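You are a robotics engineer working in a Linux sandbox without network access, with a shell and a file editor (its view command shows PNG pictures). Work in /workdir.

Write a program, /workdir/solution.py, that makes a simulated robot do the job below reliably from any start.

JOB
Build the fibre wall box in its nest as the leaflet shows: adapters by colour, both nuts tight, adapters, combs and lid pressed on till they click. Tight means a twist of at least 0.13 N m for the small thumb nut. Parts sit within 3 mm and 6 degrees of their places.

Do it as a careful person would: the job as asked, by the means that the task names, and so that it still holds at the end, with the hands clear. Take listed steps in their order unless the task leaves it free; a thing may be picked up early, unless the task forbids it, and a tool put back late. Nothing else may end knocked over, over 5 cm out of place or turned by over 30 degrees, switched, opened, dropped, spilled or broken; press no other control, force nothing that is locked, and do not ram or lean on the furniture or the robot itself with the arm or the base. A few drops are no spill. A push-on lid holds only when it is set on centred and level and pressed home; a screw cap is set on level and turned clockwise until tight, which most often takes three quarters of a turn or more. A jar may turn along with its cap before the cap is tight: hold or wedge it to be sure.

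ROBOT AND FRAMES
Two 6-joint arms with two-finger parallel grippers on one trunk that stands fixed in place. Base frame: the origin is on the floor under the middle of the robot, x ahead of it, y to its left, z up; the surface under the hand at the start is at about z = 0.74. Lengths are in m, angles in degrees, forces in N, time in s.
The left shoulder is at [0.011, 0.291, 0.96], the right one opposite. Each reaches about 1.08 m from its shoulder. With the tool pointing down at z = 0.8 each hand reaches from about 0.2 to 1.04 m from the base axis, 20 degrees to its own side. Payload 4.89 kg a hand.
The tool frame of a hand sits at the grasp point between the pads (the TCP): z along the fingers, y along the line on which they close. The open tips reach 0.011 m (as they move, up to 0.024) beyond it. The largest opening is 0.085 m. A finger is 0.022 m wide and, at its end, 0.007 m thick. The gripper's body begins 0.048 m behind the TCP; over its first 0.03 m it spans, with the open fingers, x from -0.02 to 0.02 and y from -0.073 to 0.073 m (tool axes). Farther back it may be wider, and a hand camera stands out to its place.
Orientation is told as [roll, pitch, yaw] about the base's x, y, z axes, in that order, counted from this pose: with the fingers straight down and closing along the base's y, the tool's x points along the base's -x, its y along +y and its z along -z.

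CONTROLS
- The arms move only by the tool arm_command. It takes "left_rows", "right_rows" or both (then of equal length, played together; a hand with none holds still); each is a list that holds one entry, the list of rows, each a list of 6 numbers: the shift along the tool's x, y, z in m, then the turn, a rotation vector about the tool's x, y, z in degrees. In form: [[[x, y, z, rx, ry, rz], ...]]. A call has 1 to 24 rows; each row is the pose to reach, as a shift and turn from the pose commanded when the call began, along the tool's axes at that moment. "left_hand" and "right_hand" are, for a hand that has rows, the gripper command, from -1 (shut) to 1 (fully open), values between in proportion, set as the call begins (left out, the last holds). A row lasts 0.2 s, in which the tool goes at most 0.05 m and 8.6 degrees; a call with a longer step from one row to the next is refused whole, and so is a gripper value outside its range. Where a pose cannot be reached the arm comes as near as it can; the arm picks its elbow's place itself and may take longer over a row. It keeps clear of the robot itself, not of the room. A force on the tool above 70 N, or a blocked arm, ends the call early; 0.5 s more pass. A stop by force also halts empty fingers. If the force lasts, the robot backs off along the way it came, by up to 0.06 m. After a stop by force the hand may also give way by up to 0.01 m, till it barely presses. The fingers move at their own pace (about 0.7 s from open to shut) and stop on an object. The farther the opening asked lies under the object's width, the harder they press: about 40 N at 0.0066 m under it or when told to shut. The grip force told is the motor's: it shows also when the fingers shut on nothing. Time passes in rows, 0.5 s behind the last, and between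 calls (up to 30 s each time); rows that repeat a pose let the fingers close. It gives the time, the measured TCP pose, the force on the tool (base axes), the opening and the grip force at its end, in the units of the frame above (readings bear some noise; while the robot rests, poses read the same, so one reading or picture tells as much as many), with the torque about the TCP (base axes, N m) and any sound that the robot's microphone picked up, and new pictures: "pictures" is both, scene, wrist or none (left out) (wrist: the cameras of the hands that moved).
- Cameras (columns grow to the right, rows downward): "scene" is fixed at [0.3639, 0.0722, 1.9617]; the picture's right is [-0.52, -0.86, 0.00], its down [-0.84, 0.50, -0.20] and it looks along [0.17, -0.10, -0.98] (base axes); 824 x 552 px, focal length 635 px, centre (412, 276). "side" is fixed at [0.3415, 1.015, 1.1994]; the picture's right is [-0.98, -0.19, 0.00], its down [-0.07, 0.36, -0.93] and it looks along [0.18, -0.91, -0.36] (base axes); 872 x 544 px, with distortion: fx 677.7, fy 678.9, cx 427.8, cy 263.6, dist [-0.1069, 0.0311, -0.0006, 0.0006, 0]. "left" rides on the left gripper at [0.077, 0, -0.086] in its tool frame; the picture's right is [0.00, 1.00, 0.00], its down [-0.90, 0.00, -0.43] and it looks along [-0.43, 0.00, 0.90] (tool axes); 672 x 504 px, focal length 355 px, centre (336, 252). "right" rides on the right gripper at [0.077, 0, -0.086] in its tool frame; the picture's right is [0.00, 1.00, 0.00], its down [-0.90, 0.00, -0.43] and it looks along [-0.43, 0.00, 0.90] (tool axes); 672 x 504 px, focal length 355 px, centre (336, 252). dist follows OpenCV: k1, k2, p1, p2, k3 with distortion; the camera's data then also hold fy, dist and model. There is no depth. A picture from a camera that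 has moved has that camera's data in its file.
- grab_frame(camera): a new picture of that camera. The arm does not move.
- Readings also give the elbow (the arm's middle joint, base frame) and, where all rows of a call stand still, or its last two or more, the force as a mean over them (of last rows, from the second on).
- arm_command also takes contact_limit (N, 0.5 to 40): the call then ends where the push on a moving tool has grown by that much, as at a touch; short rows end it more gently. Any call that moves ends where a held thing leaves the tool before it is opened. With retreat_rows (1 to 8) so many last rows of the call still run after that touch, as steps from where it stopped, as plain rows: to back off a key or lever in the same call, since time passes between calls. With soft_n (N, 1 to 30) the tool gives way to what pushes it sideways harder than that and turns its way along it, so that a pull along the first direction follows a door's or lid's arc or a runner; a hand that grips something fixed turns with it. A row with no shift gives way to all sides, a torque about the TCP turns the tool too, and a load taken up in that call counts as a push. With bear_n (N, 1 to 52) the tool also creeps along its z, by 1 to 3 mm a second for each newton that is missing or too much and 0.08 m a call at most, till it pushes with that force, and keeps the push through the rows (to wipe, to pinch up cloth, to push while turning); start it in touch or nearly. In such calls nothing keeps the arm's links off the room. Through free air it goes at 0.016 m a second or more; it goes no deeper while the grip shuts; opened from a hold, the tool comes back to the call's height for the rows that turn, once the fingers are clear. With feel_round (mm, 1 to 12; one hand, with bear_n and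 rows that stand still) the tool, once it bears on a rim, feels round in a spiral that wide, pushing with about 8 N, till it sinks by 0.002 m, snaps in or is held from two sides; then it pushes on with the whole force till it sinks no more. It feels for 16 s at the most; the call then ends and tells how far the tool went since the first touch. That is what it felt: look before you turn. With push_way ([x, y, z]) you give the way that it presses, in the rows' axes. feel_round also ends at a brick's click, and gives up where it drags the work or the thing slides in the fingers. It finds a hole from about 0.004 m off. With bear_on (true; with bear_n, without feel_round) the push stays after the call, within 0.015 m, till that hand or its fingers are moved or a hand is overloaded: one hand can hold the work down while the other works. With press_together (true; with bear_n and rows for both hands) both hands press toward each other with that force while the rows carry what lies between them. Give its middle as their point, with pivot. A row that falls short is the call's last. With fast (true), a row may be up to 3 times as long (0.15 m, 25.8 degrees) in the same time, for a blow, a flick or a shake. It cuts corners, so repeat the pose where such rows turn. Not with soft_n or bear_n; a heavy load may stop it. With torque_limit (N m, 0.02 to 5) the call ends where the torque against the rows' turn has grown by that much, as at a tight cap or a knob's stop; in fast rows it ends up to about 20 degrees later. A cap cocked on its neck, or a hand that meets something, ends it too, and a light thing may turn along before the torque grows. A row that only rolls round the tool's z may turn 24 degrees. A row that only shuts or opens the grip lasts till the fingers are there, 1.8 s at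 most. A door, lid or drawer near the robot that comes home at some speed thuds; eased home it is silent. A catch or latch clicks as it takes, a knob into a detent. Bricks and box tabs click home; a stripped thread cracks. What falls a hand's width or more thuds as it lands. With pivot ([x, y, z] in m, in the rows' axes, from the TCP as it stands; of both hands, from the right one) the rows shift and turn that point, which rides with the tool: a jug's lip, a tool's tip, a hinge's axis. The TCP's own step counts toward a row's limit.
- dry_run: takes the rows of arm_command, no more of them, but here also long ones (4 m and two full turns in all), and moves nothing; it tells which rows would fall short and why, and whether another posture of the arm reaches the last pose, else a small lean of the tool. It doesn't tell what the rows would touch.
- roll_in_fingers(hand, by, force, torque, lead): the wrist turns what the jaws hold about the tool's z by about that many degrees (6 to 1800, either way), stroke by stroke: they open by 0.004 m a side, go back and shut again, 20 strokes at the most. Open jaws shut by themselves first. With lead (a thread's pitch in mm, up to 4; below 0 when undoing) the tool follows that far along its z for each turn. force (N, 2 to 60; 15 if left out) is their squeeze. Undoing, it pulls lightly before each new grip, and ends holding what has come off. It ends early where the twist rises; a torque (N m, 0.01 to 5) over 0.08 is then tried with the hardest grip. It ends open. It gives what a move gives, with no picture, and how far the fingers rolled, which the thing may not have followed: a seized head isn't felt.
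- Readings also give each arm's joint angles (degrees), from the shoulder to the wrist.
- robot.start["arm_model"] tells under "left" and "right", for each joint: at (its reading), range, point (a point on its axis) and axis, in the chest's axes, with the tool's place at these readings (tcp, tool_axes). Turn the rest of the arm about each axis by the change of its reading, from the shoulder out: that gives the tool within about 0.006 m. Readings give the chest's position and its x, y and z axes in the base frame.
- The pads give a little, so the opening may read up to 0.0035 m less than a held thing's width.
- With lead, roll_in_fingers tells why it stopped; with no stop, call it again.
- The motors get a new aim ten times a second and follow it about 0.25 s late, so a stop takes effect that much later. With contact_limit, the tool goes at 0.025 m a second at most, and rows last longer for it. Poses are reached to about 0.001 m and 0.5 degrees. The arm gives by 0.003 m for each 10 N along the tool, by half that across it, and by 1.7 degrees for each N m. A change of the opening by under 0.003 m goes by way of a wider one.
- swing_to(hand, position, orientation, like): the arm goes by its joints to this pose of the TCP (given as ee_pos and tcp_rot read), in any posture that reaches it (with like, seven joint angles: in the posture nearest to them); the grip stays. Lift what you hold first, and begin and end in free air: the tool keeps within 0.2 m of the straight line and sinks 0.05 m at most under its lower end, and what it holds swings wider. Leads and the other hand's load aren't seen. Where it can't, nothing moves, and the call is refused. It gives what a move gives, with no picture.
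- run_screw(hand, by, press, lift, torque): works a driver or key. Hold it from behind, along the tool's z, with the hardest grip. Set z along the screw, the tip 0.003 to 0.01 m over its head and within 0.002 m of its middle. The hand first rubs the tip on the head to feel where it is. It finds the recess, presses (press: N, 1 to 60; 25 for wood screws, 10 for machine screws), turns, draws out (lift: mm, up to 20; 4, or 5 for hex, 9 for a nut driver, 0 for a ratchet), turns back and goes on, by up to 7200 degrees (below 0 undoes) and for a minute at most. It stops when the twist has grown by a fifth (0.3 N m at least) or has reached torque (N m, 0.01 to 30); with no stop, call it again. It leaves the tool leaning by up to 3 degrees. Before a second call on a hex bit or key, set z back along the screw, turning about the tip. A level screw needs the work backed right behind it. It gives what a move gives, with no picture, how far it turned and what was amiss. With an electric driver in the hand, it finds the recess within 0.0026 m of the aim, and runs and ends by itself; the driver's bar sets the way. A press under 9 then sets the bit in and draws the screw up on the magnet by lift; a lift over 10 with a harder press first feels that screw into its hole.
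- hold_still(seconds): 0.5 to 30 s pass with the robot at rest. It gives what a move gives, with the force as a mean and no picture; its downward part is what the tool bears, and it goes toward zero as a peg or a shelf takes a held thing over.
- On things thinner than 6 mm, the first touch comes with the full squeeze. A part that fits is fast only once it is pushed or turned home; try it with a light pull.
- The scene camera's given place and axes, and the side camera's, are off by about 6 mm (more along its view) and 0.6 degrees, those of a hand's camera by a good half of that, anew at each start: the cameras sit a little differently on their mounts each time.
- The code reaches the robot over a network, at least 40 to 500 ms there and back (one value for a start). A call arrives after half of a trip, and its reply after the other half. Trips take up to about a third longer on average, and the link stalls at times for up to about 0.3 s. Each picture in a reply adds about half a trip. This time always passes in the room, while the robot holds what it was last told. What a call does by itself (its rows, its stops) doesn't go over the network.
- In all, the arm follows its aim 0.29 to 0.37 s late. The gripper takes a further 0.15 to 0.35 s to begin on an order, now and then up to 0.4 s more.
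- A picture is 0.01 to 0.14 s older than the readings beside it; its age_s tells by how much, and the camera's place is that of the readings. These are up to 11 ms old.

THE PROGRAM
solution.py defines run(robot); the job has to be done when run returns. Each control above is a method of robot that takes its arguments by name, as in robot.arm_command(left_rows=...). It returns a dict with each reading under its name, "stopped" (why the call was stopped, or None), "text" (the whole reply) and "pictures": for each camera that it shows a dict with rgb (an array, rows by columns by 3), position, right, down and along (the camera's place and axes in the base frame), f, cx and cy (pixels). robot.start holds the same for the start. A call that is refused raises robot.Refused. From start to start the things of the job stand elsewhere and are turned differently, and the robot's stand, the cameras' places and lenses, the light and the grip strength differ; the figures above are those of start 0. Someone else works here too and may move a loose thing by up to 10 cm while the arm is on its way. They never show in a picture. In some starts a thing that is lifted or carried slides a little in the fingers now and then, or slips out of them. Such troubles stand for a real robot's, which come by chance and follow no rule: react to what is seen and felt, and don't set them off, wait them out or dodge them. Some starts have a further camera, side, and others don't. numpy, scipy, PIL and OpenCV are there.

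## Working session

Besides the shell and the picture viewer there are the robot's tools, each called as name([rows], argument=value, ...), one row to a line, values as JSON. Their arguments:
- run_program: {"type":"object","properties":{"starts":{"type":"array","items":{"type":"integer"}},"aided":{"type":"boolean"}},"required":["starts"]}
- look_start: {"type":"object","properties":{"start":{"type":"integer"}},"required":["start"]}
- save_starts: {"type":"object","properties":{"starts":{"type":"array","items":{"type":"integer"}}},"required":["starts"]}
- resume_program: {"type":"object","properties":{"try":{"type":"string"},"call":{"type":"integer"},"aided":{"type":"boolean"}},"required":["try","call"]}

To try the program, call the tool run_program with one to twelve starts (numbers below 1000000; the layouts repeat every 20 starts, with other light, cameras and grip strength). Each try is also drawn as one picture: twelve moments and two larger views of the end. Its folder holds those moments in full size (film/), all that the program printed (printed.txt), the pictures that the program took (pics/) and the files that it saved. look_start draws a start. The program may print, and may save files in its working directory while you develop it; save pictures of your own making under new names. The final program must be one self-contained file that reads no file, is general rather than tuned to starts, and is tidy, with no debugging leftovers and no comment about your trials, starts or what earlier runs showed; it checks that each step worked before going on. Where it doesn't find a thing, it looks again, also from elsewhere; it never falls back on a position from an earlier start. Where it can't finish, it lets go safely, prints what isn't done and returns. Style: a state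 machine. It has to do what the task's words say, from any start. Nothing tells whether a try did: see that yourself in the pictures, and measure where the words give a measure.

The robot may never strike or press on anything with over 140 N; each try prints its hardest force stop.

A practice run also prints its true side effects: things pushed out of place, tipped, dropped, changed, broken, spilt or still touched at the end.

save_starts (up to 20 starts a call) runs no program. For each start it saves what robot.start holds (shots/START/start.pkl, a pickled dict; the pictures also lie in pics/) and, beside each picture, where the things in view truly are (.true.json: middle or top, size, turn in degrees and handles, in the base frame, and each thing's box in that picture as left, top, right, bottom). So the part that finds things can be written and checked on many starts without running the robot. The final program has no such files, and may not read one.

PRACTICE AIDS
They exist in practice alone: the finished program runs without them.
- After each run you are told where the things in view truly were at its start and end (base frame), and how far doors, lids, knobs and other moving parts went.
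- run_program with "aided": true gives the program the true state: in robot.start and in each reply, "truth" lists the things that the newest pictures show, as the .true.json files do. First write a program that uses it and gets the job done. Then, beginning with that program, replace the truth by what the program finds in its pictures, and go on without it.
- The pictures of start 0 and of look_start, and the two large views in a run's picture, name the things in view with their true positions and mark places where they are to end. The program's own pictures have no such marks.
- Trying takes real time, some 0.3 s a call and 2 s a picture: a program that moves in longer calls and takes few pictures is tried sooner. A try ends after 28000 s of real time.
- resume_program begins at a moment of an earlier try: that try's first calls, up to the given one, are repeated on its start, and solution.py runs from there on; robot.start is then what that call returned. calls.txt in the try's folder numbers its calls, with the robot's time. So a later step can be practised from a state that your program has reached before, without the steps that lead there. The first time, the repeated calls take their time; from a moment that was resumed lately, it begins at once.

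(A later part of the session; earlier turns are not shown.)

```bash
cd /workdir; cat src/a_geom.py src/b_model.py
```

```text
from dataclasses import dataclass
from enum import Enum, auto
from functools import cache
from operator import itemgetter

import cv2
import numpy as np
from scipy import ndimage
from scipy.spatial.transform import Rotation


# ---------------------------------------------------------------- geometry

def turn(degrees):
    """Rotation matrix of a rotation vector given in degrees."""
    return Rotation.from_rotvec(np.asarray(degrees, float), degrees=True).as_matrix()


def wrap(angle, period=360.0):
    return (angle + period / 2) % period - period / 2


def grown(mask, radius):
    disc = cv2.getStructuringElement(cv2.MORPH_ELLIPSE, (2 * radius + 1,) * 2)
    return cv2.dilate(mask.astype(np.uint8), disc) > 0


class Pose:
    """A rigid placement: position in mm and a rotation matrix."""

    def __init__(self, p=(0, 0, 0), r=None):
        self.p = np.array(p, float)
        self.r = np.eye(3) if r is None else np.array(r, float)

    @staticmethod
    def flat(x, y, z, yaw=0.0):
        return Pose((x, y, z), turn((0, 0, yaw)))

    def __matmul__(self, other):
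        return Pose(self.p + self.r @ other.p, self.r @ other.r)

    def __call__(self, points):
        return np.asarray(points, float) @ self.r.T + self.p

    def inv(self):
        return Pose(-self.r.T @ self.p, self.r.T)

    def shifted(self, dx=0.0, dy=0.0, dz=0.0):
        return Pose(self.p + (dx, dy, dz), self.r)

    def nudged(self, step):
        """Shifted by step[:3] and turned about its own origin by step[3:], in parent axes."""
        return Pose(self.p + step[:3], turn(step[3:]) @ self.r)

    def angle_to(self, other):
        return float(np.degrees(Rotation.from_matrix(self.r.T @ other.r).magnitude()))

    @property
    def yaw(self):
        """Heading of the y axis, counted from the parent's y axis."""
        return float(np.degrees(np.arctan2(-self.r[0, 1], self.r[1, 1])))

    @property
    def tilt(self):
        return float(np.degrees(np.arccos(min(1.0, abs(self.r[2, 2])))))


def block(x, y, size_x, size_y, z0, z1):
    return (x - size_x / 2, y - size_y / 2, z0, x + size_x / 2, y + size_y / 2, z1)


def frame(x, y, size_x, size_y, wall, z0, z1):
    """Four walls with the given outer size."""
    return ([block(x + s * (size_x - wall) / 2, y, wall, size_y, z0, z1) for s in (-1, 1)]
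            + [block(x, y + s * (size_y - wall) / 2, size_x, wall, z0, z1) for s in (-1, 1)])


class Shape:
    """A solid of axis-parallel blocks and upright cylinders (x, y, radius, z0, z1).

    Rings (x, y, radius, z) and lines (start, end) are further edges on its surface.
    """

    def __init__(self, blocks=(), cylinders=(), rings=(), lines=(), spacing=1.5):
        self.blocks = np.array(blocks, float).reshape(-1, 6)
        self.cylinders = np.array(cylinders, float).reshape(-1, 5)
        self.spacing = spacing
        points, tangents = [np.zeros((0, 3))], [np.zeros((0, 3))]

        def add_line(start, end):
            length = np.linalg.norm(end - start)
            count = int(length / max(spacing, np.sqrt(length * spacing / 25)))
            if count:
                share = (np.arange(count) + 0.75) / (count + 0.5)
                points.append(start + share[:, None] * (end - start))
                tangents.append(np.tile((end - start) / length, (count, 1)))

        def add_ring(x, y, radius, z):
            a = np.linspace(0, 2 * np.pi, max(16, int(2 * np.pi * radius / spacing)), endpoint=False)
            points.append(np.stack([x + radius * np.cos(a), y + radius * np.sin(a), 0 * a + z], 1))
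            tangents.append(np.stack([-np.sin(a), np.cos(a), 0 * a], 1))

        for b in self.blocks:
            for axis in range(3):
                for pick in ((0, 0), (0, 3), (3, 0), (3, 3)):
                    start = b[:3].copy()
                    for other, side in zip(((axis + 1) % 3, (axis + 2) % 3), pick):
                        start[other] = b[other + side]
                    end = start.copy()
                    end[axis] = b[axis + 3]
                    add_line(start, end)
        for x, y, radius, z0, z1 in self.cylinders:
            add_ring(x, y, radius, z0)
            add_ring(x, y, radius, z1)
        p, t = np.vstack(points), np.vstack(tangents)
        u = np.cross(t, np.where(abs(t[:, 2:]) > 0.5, [1.0, 0, 0], [0, 0, 1.0]))
        v = np.cross(t, u)
        filled = sum(self.contains(p + 0.1 * (a * u + b * v)).astype(int)
                     for a in (-1, 1) for b in (-1, 1))
        points, tangents = [p[filled == 1]], [t[filled == 1]]
        for ring in rings:
            add_ring(*ring)
        for start, end in lines:
            add_line(np.array(start, float), np.array(end, float))
        self.points, self.tangents = np.vstack(points), np.vstack(tangents)
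        self.hulls = self.convex_pieces()
        corners = np.vstack(self.hulls)
        self.low, self.high = corners.min(0), corners.max(0)

    def convex_pieces(self):
        """Corner points of each convex piece."""
        pieces = [np.array([[b[i], b[j], b[k]] for i in (0, 3) for j in (1, 4) for k in (2, 5)])
                  for b in self.blocks]
        a = np.linspace(0, 2 * np.pi, 24, endpoint=False)
        for x, y, radius, z0, z1 in self.cylinders:
            pieces.append(np.vstack([np.stack([x + radius * np.cos(a), y + radius * np.sin(a),
                                               0 * a + z], 1) for z in (z0, z1)]))
        return pieces

    def contains(self, p):
        q, c = p[:, None], self.cylinders
        in_block = ((q > self.blocks[:, :3]) & (q < self.blocks[:, 3:])).all(2).any(1)
        in_cylinder = ((np.hypot(q[..., 0] - c[:, 0], q[..., 1] - c[:, 1]) < c[:, 2])
                       & (q[..., 2] > c[:, 3]) & (q[..., 2] < c[:, 4])).any(1)
        return in_block | in_cylinder

    def hides(self, p, eye, grow=-0.05):
        """Which of the points p lie behind this solid, seen from eye."""
        d = p - eye
        d[abs(d) < 1e-9] = 1e-9
        hidden = np.zeros(len(p), bool)
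        for b in self.blocks:
            t0, t1 = (b[:3] - grow - eye) / d, (b[3:] + grow - eye) / d
            enter, leave = np.minimum(t0, t1).max(1), np.maximum(t0, t1).min(1)
            hidden |= (enter < leave) & (enter < 1) & (leave > 0)
        for x, y, radius, z0, z1 in self.cylinders:
            e = eye[:2] - (x, y)
            a, b = (d[:, :2] ** 2).sum(1), d[:, :2] @ e
            root = np.sqrt(np.maximum(b * b - a * (e @ e - (radius + grow) ** 2), 0))
            t0, t1 = (z0 - grow - eye[2]) / d[:, 2], (z1 + grow - eye[2]) / d[:, 2]
            enter = np.maximum((-b - root) / a, np.minimum(t0, t1))
            leave = np.minimum((-b + root) / a, np.maximum(t0, t1))
            hidden |= (enter < leave) & (enter < 1) & (leave > 0)
        return hidden

    def edges(self, eye):
        """Points and directions of the edges that can be seen from eye."""
        points, tangents = [self.points], [self.tangents]
        for x, y, radius, z0, z1 in self.cylinders:
            z = np.arange(z0 + 1, z1 - 0.9, self.spacing)
            away = eye[:2] - (x, y)
            spread = np.arccos(min(1.0, radius / max(np.hypot(*away), 1e-6)))
            for a in np.arctan2(away[1], away[0]) + np.array([-spread, spread]):
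                points.append(np.stack([0 * z + x + radius * np.cos(a),
                                        0 * z + y + radius * np.sin(a), z], 1))
                tangents.append(np.tile([0.0, 0, 1], (len(z), 1)))
        p, t = np.vstack(points), np.vstack(tangents)
        seen = ~self.hides(p, eye)
        return p[seen], t[seen]


# ---------------------------------------------------------------- the hand and its pictures

DOWN = np.diag([-1.0, 1.0, -1.0])
OPENINGS = (0.0, 9.0, 17.0, 29.4, 42.3, 55.2, 68.6, 85.2)
GRIP_COMMANDS = (-1.0, -0.8, -0.6, -0.3, 0.0, 0.3, 0.6, 1.0)
TIP_REACH = (24.0, 24.2, 24.2, 23.6, 22.0, 19.9, 16.7, 10.8)


def tip_reach(opening):
    """How far the finger tips stand beyond the TCP at this opening."""
    return float(np.interp(opening, OPENINGS, TIP_REACH))


def hand_shape(opening):
    """What of the gripper stands in its own camera's view, in the tool frame."""
    tip, half = tip_reach(opening), opening / 2
    blocks = [block(0, 0, 36, 76, -80, -49)]
    for s in (-1, 1):
        blocks += [block(0, s * (half + 3.75), 22, 7.5, tip - 38, tip),
                   block(0, s * (half + 7), 15, 12, tip - 42, tip - 12),
                   block(0, s * (half + 6), 22, 17, tip - 55, tip - 38)]
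        for share in np.linspace(0, 1, 5):
            blocks += [block(0, s * np.interp(share, (0, 1), (half + 17, 44 + 0.4 * half)), 25, 14,
                             -70, np.interp(share, (0, 1), (tip - 39, -38))),
                       block(0, s * np.interp(share, (0, 1), (half + 6, 13)), 36, 13,
                             -70, np.interp(share, (0, 1), (tip - 48, -55)))]
    return Shape(blocks, spacing=1000)


class View:
    """A picture with its camera. A hand's picture also knows the tool and its mount error."""

    def __init__(self, picture, mount_error=None, opening=0.0, tool=None):
        self.rgb = np.ascontiguousarray(picture["rgb"])
        self.image = cv2.GaussianBlur(self.rgb.astype(np.float32), (0, 0), 0.6)
        axes = np.stack([picture["right"], picture["down"], picture["along"]], 1)
        self.told = Pose(np.asarray(picture["position"]) * 1000, Rotation.from_matrix(axes).as_matrix())
        self.focal = np.array([picture["f"], picture.get("fy", picture["f"])], float)
        self.centre = np.array([picture["cx"], picture["cy"]], float) - 0.5
        self.dist = np.array(picture["dist"], float) if "dist" in picture else None
        self.mount_error = mount_error
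        self.opening = opening
        self.hand = None if mount_error is None else hand_shape(opening)
        self.tool = tool

    @property
    def camera(self):
        return self.told if self.mount_error is None else self.told @ Pose().nudged(self.mount_error)

    def project(self, points):
        c = self.camera.inv()(points)
        xy = c[..., :2] / np.maximum(c[..., 2:], 1.0)
        if self.dist is not None:
            r2 = np.minimum((xy ** 2).sum(-1, keepdims=True), 1.5)
            xy = xy * (1 + self.dist[0] * r2 + self.dist[1] * r2 ** 2)
        return xy * self.focal + self.centre

    def on_plane(self, pixels, z):
        """The points at height z that these pixels show."""
        xy = seen = (np.asarray(pixels, float) - self.centre) / self.focal
        if self.dist is not None:
            for _ in range(5):
                r2 = (xy ** 2).sum(-1, keepdims=True)
                xy = seen / (1 + self.dist[0] * r2 + self.dist[1] * r2 ** 2)
        camera = self.camera
        ray = np.concatenate([xy, np.ones_like(xy[..., :1])], -1) @ camera.r.T
        return camera.p + ray * ((z - camera.p[2]) / np.minimum(ray[..., 2:], -1e-3))

    def shows(self, points, margin=4):
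        """Which points are inside the picture and not behind the hand."""
        uv = self.project(points)
        size = np.array(self.rgb.shape[1::-1])
        inside = ((uv > margin) & (uv < size - 1 - margin)).all(1)
        if self.hand is not None:
            to_tool = self.tool.inv()
            inside &= ~self.hand.hides(to_tool(points), to_tool(self.camera.p), grow=0.9)
        return inside

    def cover(self, shape, pose):
        """Mask of the pixels that the shape covers."""
        mask = np.zeros(self.rgb.shape[:2], np.uint8)
        for hull in shape.hulls:
            corners = np.clip(self.project(pose(hull)), -20000, 20000)
            cv2.fillConvexPoly(mask, cv2.convexHull(np.int32(np.round(corners * 8))), 1, shift=3)
        return mask > 0

    def clear(self):
        """Mask of the pixels that the hand leaves free."""
        return ~grown(self.cover(self.hand, self.tool), 4)

    def colours(self, pixels):
        uv = np.asarray(pixels, np.float32)
        flat = uv.reshape(len(uv), -1, 2)
        found = cv2.remap(self.image, flat[..., 0], flat[..., 1], cv2.INTER_LINEAR,
                          borderMode=cv2.BORDER_REPLICATE)
        return found.reshape(uv.shape[:-1] + (3,))

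    def outline(self, shape, pose, others=()):
        """The shape's edges in sight: points in its own frame, pixels and pixel normals."""
        eye = self.camera.p
        p, t = shape.edges(pose.inv()(eye))
        world = pose(p)
        keep = self.shows(world)
        for other, place in others:
            back = place.inv()
            keep &= ~other.hides(back(world), back(eye), grow=0.3)
        uv = self.project(world)
        along = self.project(pose(p + t)) - uv
        length = np.linalg.norm(along, axis=1)
        keep &= length > 0.35 * self.focal[0] / np.linalg.norm(world - eye, axis=1)
        along = along[keep] / length[keep, None]
        return p[keep], uv[keep], along[:, ::-1] * (1, -1)

    def find_edges(self, uv, normals, reach):
        """Offset to the nearest strong edge along each normal, and that edge's contrast."""
        steps = np.arange(-reach - 1, reach + 1.01, 0.5)
        across = normals[:, ::-1] * (1, -1)
        pixels = uv[:, None] + steps[:, None] * normals[:, None]
        profile = sum(self.colours(pixels + s * across[:, None]) for s in (-1, 0, 1)) / 3
        slope = np.linalg.norm(profile[:, 2:] - profile[:, :-2], axis=2)
        before, here, after = slope[:, :-2], slope[:, 1:-1], slope[:, 2:]
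        at = steps[2:-2]
        merit = np.where((here >= before) & (here > after), np.sqrt(here), 0)
        merit = merit * np.exp(-0.8 * (at / reach) ** 2)
        rows, best = np.arange(len(uv)), merit.argmax(1)
        a, b, c = before[rows, best], here[rows, best], after[rows, best]
        offset = at[best] + 0.25 * np.clip((a - c) / np.minimum(a - 2 * b + c, -1e-6), -1, 1)
        level = profile[rows, best + 2].mean(1)
        return offset, np.where(merit[rows, best] > 0, b / (level + 40), 0)


# ---------------------------------------------------------------- the box and its parts

NOMINAL_BENCH_Z = 740.0
CORNERS = [(sx, sy) for sx in (-1, 1) for sy in (-1, 1)]
NEST_MARKS = np.array([(85.9 * sx, 110.9 * sy, 14.0) for sx, sy in CORNERS])


def box_shape():
    """The nest with the empty box: origin on the bench, slots towards -x, studs towards +y."""
    blocks = [block(0, 0, 205.7, 255.7, 0, 5.6), block(0, 0, 169.9, 219.8, 5.6, 10),
              block(83.45, 0, 3, 210, 10, 23.3), block(-50, -48, 15.8, 96, 10, 15.8)]
    blocks += [block(0, s * 108.4, 160, 3, 10, 23.3) for s in (-1, 1)]
    blocks += [block(-83.45, (a + b) / 2, 3, b - a, 10, 23.3)
               for a, b in ((-105, 34), (50, 68), (84, 105))]
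    for sx, sy in CORNERS:
        blocks += [block(sx * 91.1, sy * 108.05, 11.5, 27.5, 5.6, 15.6),
                   block(sx * 83.1, sy * 116.05, 27.5, 11.5, 5.6, 15.6)]
    cylinders = []
    for y in (-72, 72):
        cylinders += [(36, y, 5, 10, 24.7), (36, y, 3, 10, 45)]
    for y in (30, 88):
        cylinders += [(-50, y, 5.9, 10, 16), (-50, y, 2.5, 10, 33.6)]
    return Shape(blocks, cylinders)


BOX = box_shape()
BOX_FITTINGS = Shape([block(sx * 77, sy * 101.5, 10, 10, 10, 33) for sx, sy in CORNERS]
                     + [block(-50, -24 * i, 11, 10, 16, 25) for i in range(5)]
                     + frame(36, 0, 24.6, 84.6, 1.5, 10, 13.3),
                     [(36, y, 3, 45, 50) for y in (-72, 72)])



@dataclass(frozen=True, eq=False)
class Kind:
    """A sort of part. Its origin is under its middle, and it is gripped along its own y axis."""
    name: str
    shape: Shape
    paint: str
    tip_height: float
    round: bool = False
    knob: float = 0.0
    flange: float = 0.0

    @property
    def size(self):
        return self.shape.high - self.shape.low

    @property
    def free_axes(self):
        """The shifts and turns in which it can be seen to move on a level surface."""
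        return np.eye(6)[[0, 1] if self.round else [0, 1, 5]]

    def may_cover(self, area, cut_off):
        """Whether a patch of this area can hold such a part. Small parts must be in full view."""
        own = self.size[0] * self.size[1]
        return (0.35 * own < area < 6 * own and not cut_off) if own < 1000 else 0.55 * own < area < 4 * own


ADAPTER_SHAPE = Shape([block(0, 0, 12.4, 27.4, 0, 9.3), block(0, 0, 21.9, 2.9, 0, 9.3)], spacing=0.8)
GROMMET = Kind("grommet", Shape([block(0, s * 4.4, 22, 4.15, 0, 14) for s in (-1, 1)]
                                + [block(0, 0, 15, 10, 0, 14)], spacing=0.8), "grey", 3.0)
BLUE_ADAPTER = Kind("blue adapter", ADAPTER_SHAPE, "blue", 1.5, flange=3.0)
GREEN_ADAPTER = Kind("green adapter", ADAPTER_SHAPE, "green", 1.5, flange=3.0)
BAR = Kind("clamp bar", Shape([block(0, 0, 73.8, 15.6, 0, 7.9)],
                              rings=[(s * 29, 0, 3.3, 7.9) for s in (-1, 1)]), "grey", 1.5)
NUT = Kind("thumb nut", Shape(cylinders=[(0, 0, 8.75, 1.8, 10.8), (0, 0, 7, 0, 12)],
                              rings=[(0, 0, 3.2, 12)], spacing=0.8), "yellow", 3.5, True)
SPLITTER = Kind("splitter", Shape([block(0, 0, 79.6, 19.7, 0, 13)]), "grey", 5.0)
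SPOOL = Kind("spool", Shape(cylinders=[(0, 0, 21.95, 0, 1.8), (0, 0, 21.95, 12, 13.7),
                                       (0, 0, 18, 0, 13.7)], rings=[(0, 0, 5.4, 13.7)]),
             "yellow", 1.2, True)
CASSETTE = Kind("cassette", Shape([block(0, 0, 170.2, 56, 0, 2.6)] + frame(0, 0, 170.2, 56, 1.9, 0, 8.7),
                                  rings=[(s * 72, 0, 3.5, 2.6) for s in (-1, 1)]), "grey", 1.5)
COMB = Kind("comb", Shape([block(0, 0, 29.8, 23.7, 0, 6.8)]
                          + [block(4.66 * i, 0, 1.85, 23.7, 0, 10.8) for i in range(-3, 4)],
                          spacing=1.2), "orange", 3.5)
COVER = Kind("cassette cover", Shape([block(0, 0, 170.2, 55.8, 0, 8.6)],
                                     rings=[(s * 72, 0, 3.5, 8.6) for s in (-1, 1)]), "grey", 1.5)
LID = Kind("lid", Shape([block(0, 0, 169.7, 220, 0, 30.1)], [(0, 0, 13.9, 30, 47)]), "grey", 32.0,
           knob=27.8)
KINDS = (GROMMET, BLUE_ADAPTER, GREEN_ADAPTER, BAR, NUT, SPLITTER, SPOOL, CASSETTE, COMB, COVER, LID)


@dataclass(eq=False)
class Part:
    kind: Kind
    pose: Pose
    seen_from: float = 0.0

    def covers(self, other):
        """Whether the other part's middle lies on this one's ground."""
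        return bool((abs(self.pose.inv()(other.pose.p)[:2]) < self.kind.size[:2] / 2 + 2).all())


@dataclass(frozen=True)
class Step:
    """One part of the leaflet: its seat in the box, and how far above it the guides begin."""
    name: str
    kind: Kind
    seat: Pose
    entry: float
    click_force: float = 0.0


STEPS = (
    [Step(f"grommet {i + 1}", GROMMET, Pose.flat(-83.5, y, 10, 90), 14) for i, y in enumerate((42, 76))]
    + [Step(f"{kind.name} {i % 2 + 1}", kind, Pose.flat(-50, -12 - 24 * i, 16, 90), 10, 24)
       for i, kind in enumerate((BLUE_ADAPTER, BLUE_ADAPTER, GREEN_ADAPTER, GREEN_ADAPTER))]
    + [Step("clamp bar", BAR, Pose.flat(-50, 59, 16, 90), 19)]
    + [Step(f"thumb nut {i + 1}", NUT, Pose.flat(-50, y, 24, 0), 11) for i, y in enumerate((30, 88))]
    + [Step("splitter", SPLITTER, Pose.flat(36, 0, 10.2, 90), 7)]
    + [Step(f"spool {i + 1}", SPOOL, Pose.flat(36, y, 10, 90), 40) for i, y in enumerate((72, -72))]
    + [Step("cassette", CASSETTE, Pose.flat(36, 0, 25.2, 90), 25)]
    + [Step(f"comb {i + 1}", COMB, Pose.flat(36, y, 28.2, 0), 6, 24) for i, y in enumerate((28, -28))]
    + [Step("cassette cover", COVER, Pose.flat(36, 0, 34.1, 90), 16),
       Step("lid", LID, Pose.flat(0, 0, 23.3, 0), 28, 55)])
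```

```bash
cd /workdir; cat src/c_vision.py src/c2_find.py
```

```text
# ---------------------------------------------------------------- seeing

FLAT_AXES = np.eye(6)[[0, 1, 5]]
MOUNT_SPREAD = np.array([4, 4, 6, 0.5, 0.5, 0.5])


def pixel_jacobian(view, pose, points, axes, with_mount):
    """Pixel motion of the points for each free axis of the pose and of the camera's mount."""
    h = 0.02
    world = pose(points)
    base = view.project(world)
    columns = [view.project(pose.nudged(h * axis)(points)) - base for axis in axes]
    for i in range(6 if with_mount else 0):
        view.mount_error[i] += h
        columns.append(view.project(world) - base)
        view.mount_error[i] -= h
    return np.stack(columns, -1) / h


def robust_step(jacobian, misses, weights, scale, stiffness, pull):
    """Least squares that gives little weight to misses much larger than scale."""
    step = np.zeros(jacobian.shape[1])
    for _ in range(5):
        w = weights / (1 + ((misses - jacobian @ step) / scale) ** 2)
        step = np.linalg.solve(jacobian.T @ (jacobian * w[:, None]) + np.diag(stiffness),
                               jacobian.T @ (w * misses) + stiffness * pull)
    return step


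def fit_edges(views, shape, pose, axes, reaches, others=(), with_mount=False):
    """Moves the pose along the axes until the shape's edges lie on the pictures' edges.

    Returns the pose and the share of the edge points that have a picture's edge under them.
    """
    support = 0.0
    for reach in reaches:
        jacobian, misses, contrast = [], [], []
        for view in views:
            points, uv, normals = view.outline(shape, pose, others)
            if len(points) >= 8:
                found = view.find_edges(uv, normals, reach)
                motion = pixel_jacobian(view, pose, points, axes, with_mount)
                jacobian.append(np.einsum("nck,nc->nk", motion, normals))
                misses.append(found[0])
                contrast.append(found[1])
        if not jacobian:
            return pose, 0.0
        jacobian, misses, contrast = map(np.concatenate, (jacobian, misses, contrast))
        count = jacobian.shape[1]
        step = robust_step(jacobian, misses, np.clip((contrast - 0.025) / 0.1, 0, 1),
                           max(reach / 3, 0.6), np.full(count, 0.2), np.zeros(count))
        pose = pose.nudged(step[:len(axes)] @ axes)
        if with_mount:
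            views[0].mount_error += step[len(axes):]
        support = float(np.mean((contrast > 0.05) & (abs(misses - jacobian @ step) < 1.0)))
    return pose, support


def orange_spots(view, z):
    """Middle pixel and bench position of each orange patch of a nest corner's size."""
    red, green, blue = np.moveaxis(view.image + 4, 2, 0)
    mask = ((red > 1.3 * green) & (red > 1.7 * blue) & (red > 40)).astype(np.uint8)
    mask = cv2.morphologyEx(mask, cv2.MORPH_CLOSE, np.ones((3, 3)))
    _, _, stats, middles = cv2.connectedComponentsWithStats(mask)
    spots = []
    for area, middle in zip(stats[1:, 4], middles[1:]):
        here, right, below = view.on_plane(middle + np.array([(0, 0), (1, 0), (0, 1)]), z)
        if 150 < area * np.linalg.norm(np.cross(right - here, below - here)) < 1400:
            spots.append((middle, here))
    return spots


def find_nest(views):
    """Rough pose of the nest from its orange corners, or None. Its slots may be on either side."""
    z = NOMINAL_BENCH_Z
    spots = np.array([at for view in views for _, at in orange_spots(view, z + 14)]).reshape(-1, 3)
    best, best_cost = None, 42.0
    for a in spots:
        for b in spots:
            d = b - a
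            if abs(np.hypot(d[0], d[1]) - 2 * np.hypot(*NEST_MARKS[0, :2])) > 20:
                continue
            for mark in NEST_MARKS[2:]:
                yaw = np.degrees(np.arctan2(d[1], d[0]) - np.arctan2(mark[1], mark[0]))
                pose = Pose.flat(*(a + b)[:2] / 2, z, wrap(yaw, 180))
                gaps = np.linalg.norm(pose(NEST_MARKS)[:, None] - spots, axis=2).min(1)
                cost = np.minimum(gaps, 25).sum()
                if cost < best_cost:
                    best, best_cost = pose, cost
    return best


def calibrate(views, box):
    """Fits one hand camera's mount error together with the box's pose. Returns pose, support."""
    mount_error = views[0].mount_error
    spots = [orange_spots(view, box.p[2] + 14) for view in views]
    margin = np.array([(dx, dy, 0) for dx in (-15, 15) for dy in (-15, 15)])
    for _ in range(4):
        jacobian, misses = [np.zeros((0, 9))], [np.zeros(0)]
        for view, seen in zip(views, spots):
            for mark in NEST_MARKS:
                near = [uv for uv, at in seen if np.linalg.norm(at - box(mark)) < 25]
                if len(near) == 1 and view.shows(box(mark + margin)).all():
                    jacobian.append(pixel_jacobian(view, box, mark[None], FLAT_AXES, True)[0])
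                    misses.append(near[0] - view.project(box(mark)))
        misses = np.concatenate(misses)
        step = robust_step(np.vstack(jacobian), misses, np.ones(len(misses)), 8.0,
                           np.r_[[0.01] * 3, 6 / MOUNT_SPREAD ** 2], np.r_[[0] * 3, -mount_error])
        box = box.nudged(step[:3] @ FLAT_AXES)
        mount_error += step[3:]
    ways = [fit_edges(views, BOX, way, FLAT_AXES, (3,), [(BOX_FITTINGS, way)])[1]
            for way in (box, box @ Pose.flat(0, 0, 0, 180))]
    box = box @ Pose.flat(0, 0, 0, 180 * int(np.argmax(ways)))
    box, _ = fit_edges(views, BOX, box, FLAT_AXES, (7, 5, 4, 3), [(BOX_FITTINGS, box)], True)
    return fit_edges(views, BOX, box, np.eye(6)[[0, 1, 2, 5]], (3, 2, 2, 1.5, 1.5, 1.5),
                     [(BOX_FITTINGS, box)], True)


# ---------------------------------------------------------------- finding the parts

def tones(view):
    """Log brightness, log blue over red and log blue over green of every pixel."""
    log = np.log(view.image + 6)
    return np.stack([log.mean(2), log[..., 2] - log[..., 0], log[..., 2] - log[..., 1]], -1)


def bench_tone(views):
    """The bench's blue as this camera renders it."""
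    pixels = np.vstack([tones(view)[view.clear()][::7] for view in views])
    tone = np.median(pixels[(pixels[:, 1] > 0.38) & (pixels[:, 2] > 0.12)], 0)
    return np.median(pixels[(abs(pixels[:, 1:] - tone[1:]) < (0.15, 0.08)).all(1)], 0)


def paints(relative):
    """Masks of the colours that occur, from tones relative to the bench's."""
    light, over_red, over_green = np.moveaxis(relative, -1, 0)
    redness = over_green - over_red
    warm = (over_red < -0.8) | ((over_green < -0.45) & (redness > 0.2))
    green = (over_green < -0.3) & (redness < -0.1)
    blue = (over_green > 0.13) & (over_red > 0.05)
    grey = ~warm & ~green & ((over_red + 1.5 * over_green < -0.4) | (light < -0.9))
    return {"bench": ~(warm | green | blue | grey), "blue": blue, "green": green, "grey": grey,
            "yellow": warm & (redness < 0.66), "orange": warm & (redness > 0.6)}


class Chart:
    """A picture laid out on a level plane, one cell to the mm, rows along x."""

    def __init__(self, view, tone, z):
        self.view, self.z, self.eye = view, z, view.camera.p
        radius = 1.6 * (self.eye[2] - z)
        ground = view.on_plane(np.argwhere(view.clear()[::8, ::8])[:, ::-1] * 8, z)[:, :2]
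        ground = ground[np.linalg.norm(ground - self.eye[:2], axis=1) < radius]
        self.corner = np.floor(ground.min(0)) - 10
        x, y = np.indices(np.int32(np.ptp(ground, axis=0) + 20)) + self.corner[:, None, None]
        uv = view.project(np.stack([x, y, 0 * x + z], -1)).astype(np.float32)
        relative = cv2.remap(tones(view) - np.float32(tone), uv, None, cv2.INTER_LINEAR)
        self.seen = cv2.remap(np.uint8(view.clear()), uv, None, cv2.INTER_NEAREST) > 0
        self.seen &= np.hypot(x - self.eye[0], y - self.eye[1]) < radius
        self.light = relative[..., 0]
        self.paints = paints(relative)
        self.taken = np.zeros_like(self.seen)

    def shadow(self, shape, pose, corner=None, size=None, cell=1):
        """The cells that the shape covers, on the whole chart or on a patch of it."""
        corner = self.corner if corner is None else corner
        mask = np.zeros(size or self.seen.shape, np.uint8)
        for hull in shape.hulls:
            ray = pose(hull) - self.eye
            flat = self.eye + ray * (self.z - self.eye[2]) / np.minimum(ray[:, 2:], -10)
            cells = (flat[:, 1::-1] - corner[::-1]) / cell
            cv2.fillConvexPoly(mask, cv2.convexHull(np.int32(np.round(cells * 8))), 1, shift=3)
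        return mask > 0

    def take(self, shape, pose):
        self.taken |= grown(self.shadow(shape, pose), 2)

    def lacks(self, part):
        """Whether bare bench shows where this part should be."""
        place = ~grown(~self.shadow(part.kind.shape, part.pose), 3)
        bare = np.sum(place & self.seen & self.paints["bench"])
        return bare > min(max(0.3 * place.sum(), 10), 900)

    def match(self, kind, cells):
        """The best place for this kind around some cells of its paint: score and pose."""
        cell = int(np.clip(kind.size[1] / 25, 1, 4))
        half = int((0.6 * np.hypot(*kind.size[:2]) + 1.3 * kind.size[2] + 8) / cell)
        margin = half * cell
        low, high = cells.min(0) - margin, cells.max(0) + margin + 1
        middle = self.corner + np.round(cells.mean(0))
        rows, columns = np.ix_(*[np.arange(a, b, cell) for a, b in zip(low, high)])
        inside_chart = (rows >= 0) & (rows < len(self.seen)) & (columns >= 0) & (columns < len(self.seen.T))
        window = (rows % len(self.seen), columns % len(self.seen.T))
        known = np.float32(inside_chart & self.seen[window] & ~self.taken[window])
        painted, bare = [known * (2 * np.float32(self.paints[paint][window]) - 1)
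                         for paint in (kind.paint, "bench")]
        bare += 0.7 * (inside_chart & self.taken[window])

        def best_at(yaw):
            body = self.shadow(kind.shape, Pose.flat(*middle, self.z, yaw), middle - margin,
                               (2 * half + 1,) * 2, cell)
            core, ring = ~grown(~body, 1), grown(body, 4) & ~grown(body, 2 if cell == 1 else 1)
            score = sum(cv2.matchTemplate(signed, np.float32(weights), cv2.TM_CCORR) for signed, weights in
                        ((painted, 0.35 * core / core.sum() + 0.15 * body / body.sum()),
                         (bare, 0.5 * ring / ring.sum())))
            at = np.array(np.unravel_index(score.argmax(), score.shape))
            return float(score.max()), Pose.flat(*(self.corner + low + margin + at * cell), self.z, yaw)

        if kind.round:
            return best_at(0)
        best = max(map(best_at, range(0, 180, 15)), key=itemgetter(0))
        for step in (7, 3.5, 1.5) if best[0] > 0.35 else ():
            best = max(best, best_at(best[1].yaw - step), best_at(best[1].yaw + step), key=itemgetter(0))
        return best

    def shade_fits(self, kind, pose):
        """Tells the grey parts of like size apart by their brightness."""
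        light = self.light[self.shadow(kind.shape, pose) & self.seen]
        if kind in (CASSETTE, COVER):
            return (np.percentile(light, 40) > 0.2) == (kind is CASSETTE)
        if kind in (SPLITTER, BAR):
            label, ends = [np.median(self.view.colours(self.view.project(pose(
                [(s * x, y, kind.size[2]) for s in (-1, 1) for x in places for y in (-4, 0, 4)]))))
                for places in ((4, 10, 16, 21), (33, 35))]
            return (label > 1.5 * ends and np.percentile(light, 25) < 0) == (kind is SPLITTER)
        return kind is not GROMMET or np.median(light) < -0.1

    def find_parts(self):
        """The parts that lie on the chart's plane outside the taken cells."""
        parts = []
        by_the_edge = grown(~self.seen, 4)
        for paint in ("grey", "yellow", "orange", "blue", "green"):
            mask = self.paints[paint] & self.seen & ~self.taken
            _, labels, stats, _ = cv2.connectedComponentsWithStats(np.uint8(~grown(~grown(mask, 1), 2)))
            for label in 1 + np.argsort(-stats[1:, 4]):
                left, top, width, height, _ = stats[label]
                cells = np.argwhere(labels[top:top + height, left:left + width] == label) + (top, left)
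                cut_off = by_the_edge[tuple(cells.T)].any()
                while True:
                    cells = cells[~self.taken[tuple(cells.T)]]
                    found = [(*self.match(kind, cells), kind) for kind in KINDS
                             if kind.paint == paint and kind.may_cover(len(cells), cut_off)]
                    found = [f for f in found if f[0] > 0.68 and self.shade_fits(f[2], f[1])]
                    if not found:
                        break
                    _, pose, kind = max(found, key=itemgetter(0))
                    parts.append(Part(kind, pose, np.linalg.norm(pose.p - self.eye)))
                    self.take(kind.shape, pose)
        return parts


class Leaflet:
    """The leaflet's tent: origin in the middle of its front foot, leaning back along x."""

    def __init__(self, pose, width):
        self.pose, self.half_width = pose, width / 2 + 6
        self.hulls = [np.array([(x, s * self.half_width, z) for s in (-1, 1)
                                for x, z in ((-2, 0), (148, 262), (300, 0))])]

    def heights(self, x, y):
        local = self.pose.inv()(np.stack([x, y, 0 * x], -1))
        return np.where(abs(local[..., 1]) < self.half_width, np.clip(1.8 * (local[..., 0] + 3), 0, 270), 0)


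class Bench:
    """The bench top as the survey shows it, with the wall on its right and the leaflet on it."""

    CORNER, CELL, CELLS = np.array([150.0, -800.0]), 4, (300, 400)

    def __init__(self, charts, nest):
        x, y = np.indices(self.CELLS) * self.CELL + self.CORNER[:, None, None]
        blue = np.zeros(self.CELLS, bool)
        for chart in charts:
            blue |= ndimage.map_coordinates(chart.paints["bench"] & chart.seen,
                                            [x - chart.corner[0], y - chart.corner[1]], order=0)
        labels, _ = ndimage.label(ndimage.binary_opening(blue))
        top = labels == 1 + np.bincount(labels.ravel())[1:].argmax()
        self.top = ndimage.binary_fill_holes(top)
        beside = top.any(1) & (abs(x[:, 0] - nest.p[0]) < 200)
        self.wall_y = float(np.median(np.where(top, y, np.inf).min(1)[beside]))
        self.leaflet = self.find_leaflet(y[0], np.where(top, x, 0).max(0), nest)

    def find_leaflet(self, y, end_x, nest):
        """Its foot is the straight line on which the blue ends behind the nest."""
        behind = (end_x > nest.p[0] + 100) & (end_x < nest.p[0] + 330) & (abs(y - nest.p[1]) < 400)
        lines = [(np.sum(behind & (abs(end_x + y * slope - level) < 3)), slope, level)
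                 for slope in np.arange(-0.25, 0.25, 0.01) for level in nest.p[0] + np.arange(100, 330, 2)]
        count, slope, level = max(lines)
        if count < 30:
            return None
        foot = level - y * slope
        runs, _ = ndimage.label(~self.holds(np.stack([foot + 12, y], 1)))
        span = y[runs == np.bincount(runs[behind & (abs(end_x - foot) < 3)]).argmax()]
        return Leaflet(Pose.flat(level - span.mean() * slope, span.mean(), nest.p[2],
                                 np.degrees(np.arctan(slope))), np.ptp(span) + self.CELL)

    def holds(self, points):
        """Which of these points are over the bench top."""
        return ndimage.map_coordinates(self.top, ((points[:, :2] - self.CORNER) / self.CELL).T, order=0)
```

```bash
cd /workdir; cat src/d_arm.py src/e_plan.py
```

```text
# ---------------------------------------------------------------- the arms

ARM_REACH = 806.0
ROLL_LIMIT = 165.0
WALL_GAP = 75.0
NEWTON_PER_MM = 2.1


class Setback(Exception):
    """Something went wrong that a new look and a new attempt may put right."""


class Impasse(Exception):
    """The job can't go on."""


def tool_pose(position, yaw, lean=(0.0, 0.0)):
    """The tool pointing down at this yaw, then leant by a rotation vector about base x and y."""
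    return Pose(position, turn((lean[0], lean[1], 0)) @ turn((0, 0, yaw)) @ DOWN)


def lean_of(tool):
    axis = np.cross((0, 0, -1), tool.r[:, 2])[:2]
    size = np.linalg.norm(axis)
    return axis * np.degrees(np.arcsin(min(size, 1.0))) / max(size, 1e-9)


def poses_of(course):
    """Tool poses of a course: rows of position, yaw and lean."""
    return [tool_pose(c[:3], c[3], c[4:]) for c in course]


def eased(course, stride):
    """The poses of the rows that run along a course, starting and ending gently."""
    steps = np.diff(course, axis=0)
    run = np.r_[0, np.cumsum(np.maximum(np.linalg.norm(steps[:, :3], axis=1) / stride,
                                        np.linalg.norm(steps[:, 3:], axis=1) / 7.8))]
    count = 1
    while True:
        paces = np.minimum(np.minimum(1 + np.arange(count), count - np.arange(count)) / 3, 1)
        if paces.sum() >= run[-1]:
            break
        count += 1
    marks = np.cumsum(paces) / paces.sum() * run[-1]
    return poses_of(np.stack([np.interp(marks, run, column) for column in np.transpose(course)], 1))


class Arm:
    """One arm with its gripper and camera. Poses are in mm, in the base frame.

    aim is the pose last commanded, tool the measured one, box the box as this arm's camera saw it.
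    """

    def __init__(self, robot, name):
        self.robot, self.name = robot, name
        self.side = 1 if name == "left" else -1
        self.foot = (np.array(robot.start["arm_model"][name]["point"][0])
                     + robot.start["chest position"]) * 1000
        self.rest = tool_pose((440, 430 if self.side > 0 else -330, 1020), 0)
        self.mount_error = np.zeros(6)
        self.box = self.bench_tone = None
        self.read(robot.start)
        self.aim = self.tool

    def read(self, reply):
        self.reply = reply
        angles = reply[self.name + "_tcp_rot"]
        self.tool = Pose(np.array(reply[self.name + "_ee_pos"]) * 1000,
                         Rotation.from_euler("xyz", angles, degrees=True).as_matrix() @ DOWN)
        self.opening = reply[self.name + "_grip_width"] * 1000
        self.force = np.array(reply.get(self.name + "_mean force", reply[self.name + "_wrist_force"]))
        self.twist = reply[self.name + "_torque"][2]
        self.heard = str(reply.get("heard") or "")

    def posture(self, tool):
        """Heading of the arm's plane, the forearm's end and the wrist's roll for a tool pose."""
        wrist = tool.p - 242 * tool.r[:, 2] - self.foot
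        offset = -134.0 * self.side
        heading = np.arctan2(wrist[1], wrist[0]) - np.arcsin(offset / max(np.hypot(*wrist[:2]), 135))
        across = np.array([-np.sin(heading), np.cos(heading), 0])
        outward = np.cross(tool.r[:, 2], across)
        outward /= np.linalg.norm(outward)
        forearm_end = self.foot + wrist - 100 * outward - offset * across
        back = -tool.r[:, 0]
        roll = np.arctan2(-np.cross(outward, back) @ tool.r[:, 2], outward @ back)
        return np.degrees(heading), forearm_end, np.degrees(roll)

    def leeway(self, tool, wall_y):
        """By how many mm the pose is within reach and keeps the forearm off the wall."""
        _, forearm_end, roll = self.posture(tool)
        stretch = np.linalg.norm(forearm_end - self.foot)
        return min(stretch - 250, ARM_REACH - stretch, 5 * (ROLL_LIMIT - abs(roll)),
                   forearm_end[1] - wall_y - WALL_GAP, self.side * tool.p[1] + 220)

    def coordinates(self, tool):
        """Position, unwrapped yaw and lean: the coordinates in which the tool moves straight."""
        lean = lean_of(tool)
        yaw = Pose(r=turn((-lean[0], -lean[1], 0)) @ tool.r).yaw
        heading = self.posture(tool)[0]
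        return np.r_[tool.p, heading + wrap(yaw - heading), lean]

    def send(self, poses, opening=None, **options):
        """One arm_command through these poses. Returns why it stopped, or None."""
        back = self.aim.inv()
        rows = []
        for pose in poses:
            step = back @ pose
            rows.append([float(v) for v in
                         np.r_[step.p / 1000, Rotation.from_matrix(step.r).as_rotvec(degrees=True)]])
        options[self.name + "_rows"] = [rows]
        if opening is not None:
            options[self.name + "_hand"] = float(np.interp(opening, OPENINGS, GRIP_COMMANDS))
        self.read(self.robot.arm_command(**options))
        self.aim = self.tool if self.reply["stopped"] else poses[-1]
        return self.reply["stopped"]

    def follow(self, poses, opening=None):
        """Goes through free air along these poses."""
        for i in range(0, len(poses), 24):
            stopped = self.send(poses[i:i + 24], opening)
            if stopped:
                raise Setback(stopped)

    def move(self, target, opening=None, stride=45.0):
        self.follow(eased([self.coordinates(self.aim), self.coordinates(target)], stride), opening)

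    def rise(self, height):
        self.move(self.aim.shifted(dz=height))

    def lower(self, z, limit, pace=2.5):
        """Goes straight down to this height, or until it meets something. Returns why it stopped."""
        start = self.aim
        heights = np.linspace(start.p[2], z, int(abs(start.p[2] - z) / pace) + 2)[1:]
        poses = [start.shifted(dz=h - start.p[2]) for h in heights]
        for i in range(0, len(poses), 21):
            part = poses[i:i + 21]
            stopped = self.send(part + part[-1:] * 2, contact_limit=limit)
            if stopped:
                return stopped
        return None

    def grip(self, opening, **options):
        self.send([self.aim], opening, **options)

    def look(self):
        """A picture from rest in free air. Also keeps the aim in step with the measured pose."""
        self.send([self.aim], pictures="wrist")
        drift = self.tool.p - self.aim.p
        if np.linalg.norm(drift) > 1.6 or self.tool.angle_to(self.aim) > 0.8:
            self.aim = self.tool
        else:
            self.aim = self.aim.shifted(*0.4 * drift)
        return self.view()

    def view(self):
        return View(self.reply["pictures"][self.name], self.mount_error, self.opening, self.tool)


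# ---------------------------------------------------------------- what stands where

class Scene:
    """The bench with the box, the parts fitted in it and the loose parts."""

    def __init__(self, box, bench):
        self.box, self.bench = box, bench
        self.loose, self.fitted, self.last_seen = [], [], {}
        x, y = np.indices(np.array(Bench.CELLS) * Bench.CELL) + Bench.CORNER[:, None, None]
        self.surroundings = np.float32(np.where(y < bench.wall_y, 1000, 0))
        if bench.leaflet:
            self.surroundings += bench.leaflet.heights(x, y)

    def assembly(self, box):
        """Shapes and poses of the box and of what is fitted in it."""
        return [(BOX, box), (BOX_FITTINGS, box)] + [(s.kind.shape, box @ s.seat) for s in self.fitted]

    def update(self, chart):
        """Takes in the loose parts that the chart shows and forgets those that it shows gone."""
        for shape, pose in self.assembly(self.box):
            chart.take(shape, pose)
        if self.bench.leaflet:
            chart.take(self.bench.leaflet, self.bench.leaflet.pose)
        for part in [p for p in self.loose if chart.lacks(p)]:
            self.forget(part)
        for new in chart.find_parts():
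            rivals = [p for p in self.loose if p.covers(new) or new.covers(p)]
            if not self.bench.holds(new.pose.p[None])[0] or any(self.outranks(p, new) for p in rivals):
                continue
            self.loose = [p for p in self.loose if p not in rivals] + [new]

    @staticmethod
    def outranks(old, new):
        if old.kind is new.kind:
            return old.seen_from < 0.8 * new.seen_from and np.linalg.norm(old.pose.p - new.pose.p) < 5
        return old.kind.size[0] > 2 * new.kind.size[0] and old.kind.paint == new.kind.paint

    def forget(self, part):
        self.loose.remove(part)
        self.last_seen[part.kind] = part.pose.p

    def parts(self, kind):
        return [p for p in self.loose if p.kind is kind]


class Relief:
    """The height of everything in the scene over each mm of the bench, widened by a margin."""

    def __init__(self, scene, margin, without=None):
        things = scene.assembly(scene.box) + [(p.kind.shape, p.pose) for p in scene.loose if p is not without]
        self.z = scene.box.p[2]
        heights = np.zeros_like(scene.surroundings)
        for hull in sorted((pose(h) for shape, pose in things for h in shape.hulls), key=lambda h: h[:, 2].max()):
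            cells = np.int32(np.round((hull[:, :2] - Bench.CORNER)[:, ::-1] * 8))
            cv2.fillConvexPoly(heights, cv2.convexHull(cells), float(hull[:, 2].max() - self.z), shift=3)
        disc = cv2.getStructuringElement(cv2.MORPH_ELLIPSE, (2 * margin + 1,) * 2)
        self.heights = cv2.dilate(np.maximum(heights, scene.surroundings), disc)

    def depth(self, points, floor=0.0):
        """How deep the deepest of these points lies in something; below zero if all are clear."""
        cells = np.clip(np.int32(np.round(points[:, :2] - Bench.CORNER)), 0, np.array(self.heights.shape) - 1)
        return float((np.maximum(self.heights[tuple(cells.T)], floor) + self.z - points[:, 2]).max())


@cache
def hand_points(opening, width):
    """Points on the underside of the hand, for fingers that close from opening to width."""
    tip, half = tip_reach(width), opening / 2
    points = [(x, y, -70) for x in (55, 78, 100) for y in (0, 16, 32)]
    points += [(x, y, -42) for x in (-20, 0, 20) for y in (30, 45, 60, 73)]
    points += [(x, y, tip - up) for x in np.linspace(-11, 11, 7) for up in (0, 8, 20)
               for y in np.linspace(width / 2, half + 7.5, 5)]
    points += [(x, half + out, tip - up) for x in (-7.5, 0, 7.5) for out, up in ((11, 6), (15, 14), (22, 36))]
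    for radius, z in ((48, -80), (60, -160), (75, -230), (75, -300)):
        points += [(radius * np.cos(a), radius * np.sin(a), z) for a in np.linspace(0, np.pi, 9)]
    return np.vstack([points, np.array(points) * (1, -1, 1)])


@cache
def underside(kind):
    x, y = [np.linspace(-size / 2, size / 2, int(size / 8) + 2) for size in kind.size[:2]]
    return np.array([(a, b, 0) for a in x for b in y])


# ---------------------------------------------------------------- planning

@dataclass(frozen=True)
class Grip:
    """A way to hold a kind of part. A plain one is good for fitting it; others only for moving it."""
    cost: float
    yaw: float
    offset: float
    lean: float
    lift: float
    width: float
    opening: float
    plain: bool

    def tool_in_part(self, kind):
        axes = turn((0, -self.lean, 0)) @ DOWN
        tips = np.array([self.offset + 0.22 * self.lean, 0,
                         kind.tip_height + self.lift + 11 * abs(np.sin(np.radians(self.lean)))])
        return Pose.flat(0, 0, 0, self.yaw) @ Pose(tips - axes[:, 2] * tip_reach(self.width), axes)


@cache
def grips(kind):
    """All ways to hold this kind, the best first."""
    length, width, height = kind.size
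    if kind.round or kind.knob:
        holds = [(0.01 * (yaw % 90), yaw, 0, kind.knob or width, True) for yaw in range(0, 360, 15)]
    else:
        def offsets(size):
            return np.linspace(-1, 1, 9 if size > 60 else 5) * min(0.42 * size, 62)

        holds = [(25 * abs(x) / length, yaw, x, width, x == 0) for yaw in (0, 180) for x in offsets(length)]
        if kind.flange:
            holds += [(9, yaw, x, 12.4, False) for yaw in (90, 270) for x in (-13.5, 13.5)]
        elif length < 80:
            holds += [(3 + length / 10 + 25 * abs(y) / width, yaw, y, length, False)
                      for yaw in (90, 270) for y in offsets(width)]
    found = []
    for cost, yaw, offset, across, square in holds:
        for lean in (0, -8, 8, -15, 15, -22, 22, -30, 30):
            for lift in (0, 2.5, 5):
                for play, risk in ((14, 0), (9, 1.5), (5, 5), (3, 12)):
                    if height - kind.tip_height - lift > 2 and across + play < OPENINGS[-1] + 4:
                        plain = square and lean == 0 and lift == 0
                        found.append(Grip(cost + 0.35 * abs(lean) + 0.6 * lift ** 2 + risk + 12 * (not plain),
                                          yaw, offset, lean, lift, across, min(across + play, OPENINGS[-1]), plain))
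    return sorted(found, key=lambda grip: grip.cost)


@dataclass
class Grasp:
    """A grip on one part by one arm. It is direct if the arm can go on to fit the part."""
    cost: float
    arm: Arm
    part: Part
    grip: Grip
    tool: Pose
    direct: bool


def in_hand(kind, grip):
    """The part's pose in the tool frame. A round part counts as turned with the hand."""
    held = grip.tool_in_part(kind).inv()
    return held @ Pose.flat(0, 0, 0, grip.yaw) if kind.round else held


def seat_pose(scene, arm, step, held):
    """The tool pose that puts a part, held like this, in its seat. None if out of reach."""
    poses = [arm.box @ step.seat @ Pose.flat(0, 0, 0, yaw) @ held.inv() for yaw in (0, 180)]
    poses = [pose for pose in poses if arm.leeway(pose, scene.bench.wall_y) > 5]
    return min(poses, key=lambda pose: abs(arm.posture(pose)[2]), default=None)


def plan_grasp(scene, arms, step, part, relief):
    """The best grasp of this part, or None. The first of the arms is preferred."""
    best = None
    for grip in grips(part.kind):
        if best and grip.cost > best.cost:
            break
        tool = part.pose @ grip.tool_in_part(part.kind)
        points = tool(hand_points(grip.opening, grip.width))
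        if relief.depth(points) > -0.5:
            continue
        crowding = sum(relief.depth(points + (dx, dy, 0)) > -0.5 for dx in (-2, 2) for dy in (-2, 2))
        for order, arm in enumerate(arms):
            leeway = min(arm.leeway(pose, scene.bench.wall_y) for pose in (tool, tool.shifted(dz=80)))
            if leeway < 0:
                continue
            direct = grip.plain and seat_pose(scene, arm, step, in_hand(part.kind, grip)) is not None
            turning = abs(arm.coordinates(tool)[3] - arm.coordinates(arm.aim)[3])
            cost = (grip.cost + 12 * (grip.plain and not direct) + 3 * min(crowding, 1) + 2 * order
                    + 0.15 * max(0, 20 - leeway) + 0.006 * (turning + abs(arm.posture(tool)[2])))
            if best is None or cost < best.cost:
                best = Grasp(cost, arm, part, grip, tool, direct)
    return best


def plan_spare_place(scene, arms, step, held):
    """A tool pose that lays the held part on free bench, from where it can be fitted directly."""
    arm, kind = arms[0], step.kind
    now = arm.tool @ held
    wide, narrow = Relief(scene, 24), Relief(scene, 1)
    spots = [scene.box((x, y, 0)) for x in range(-280, 81, 20) for y in range(-340, 421, 20)]
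    spots.sort(key=lambda spot: np.linalg.norm(spot - now.p))
    for spot in spots:
        for swing in (0, 45, -45, 90, -90):
            place = Pose.flat(*spot, now.yaw + swing)
            ground = place(underside(kind))
            tool = place @ held.inv()
            if (spot[0] > 400 and wide.depth(ground) < 0.1 and arm.leeway(tool, scene.bench.wall_y) > 10
                    and scene.bench.holds(np.vstack([ground + (d, d, 0) for d in (-30, 30)])).all()
                    and any(a.leeway(tool_pose(tool.p, 0), scene.bench.wall_y) > 25 for a in arms)):
                grasp = plan_grasp(scene, arms, step, Part(kind, place), narrow)
                if grasp and grasp.direct and grasp.cost < 5:
                    return tool
                break
    return None


def plan_route(scene, arm, goal, points, floor):
    """The rows of a way to the goal that keeps these tool points over everything, or None."""
    relief = Relief(scene, 10)
    start, end = arm.coordinates(arm.aim), arm.coordinates(goal)
    back = min(start[0], end[0], scene.box.p[0])
    detours = ([], [(back, start[1], start)], [(back, end[1], end)],
               [(back - 60, start[1], start), (back - 60, end[1], end)])
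    best = (np.inf, None)
    for detour in detours:
        corners = [start] + [np.r_[x, y, like[2:]] for x, y, like in detour] + [end]
        course = np.vstack([np.linspace(a, b, 2 + int(max(np.abs(b - a)[[0, 1, 3]]) / 8))
                            for a, b in zip(corners, corners[1:])])
        needed = course[:, 2] + [relief.depth(pose(points), floor) + 10 for pose in poses_of(course)]
        run = np.r_[0, np.cumsum(np.linalg.norm(np.diff(course[:, :2], axis=0), axis=1))]
        hump = np.minimum(np.maximum.accumulate(needed), np.maximum.accumulate(needed[::-1])[::-1])
        ends = np.maximum(hump[[0, -1]], (start[2], end[2]))
        hump[[0, -1]] = ends
        course[:, 2] = (hump[None] - 0.6 * abs(run[:, None] - run[None])).max(1)
        cost = run[-1] + 4 * course[:, 2].max()
        if cost < best[0] and all(arm.leeway(pose, scene.bench.wall_y) > -8 for pose in poses_of(course)):
            best = (cost, course)
        if best[1] is not None and needed.max() < scene.box.p[2] + 140:
            break
    if best[1] is None:
        return None
    course = best[1]
    legs = [([start, course[0]], 30), (course, 45), ([course[-1], end], 30)]
    return [pose for leg, stride in legs if np.ptp(leg, axis=0).max() > 0.05
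            for pose in eased(np.array(leg), stride)] or [goal]
```

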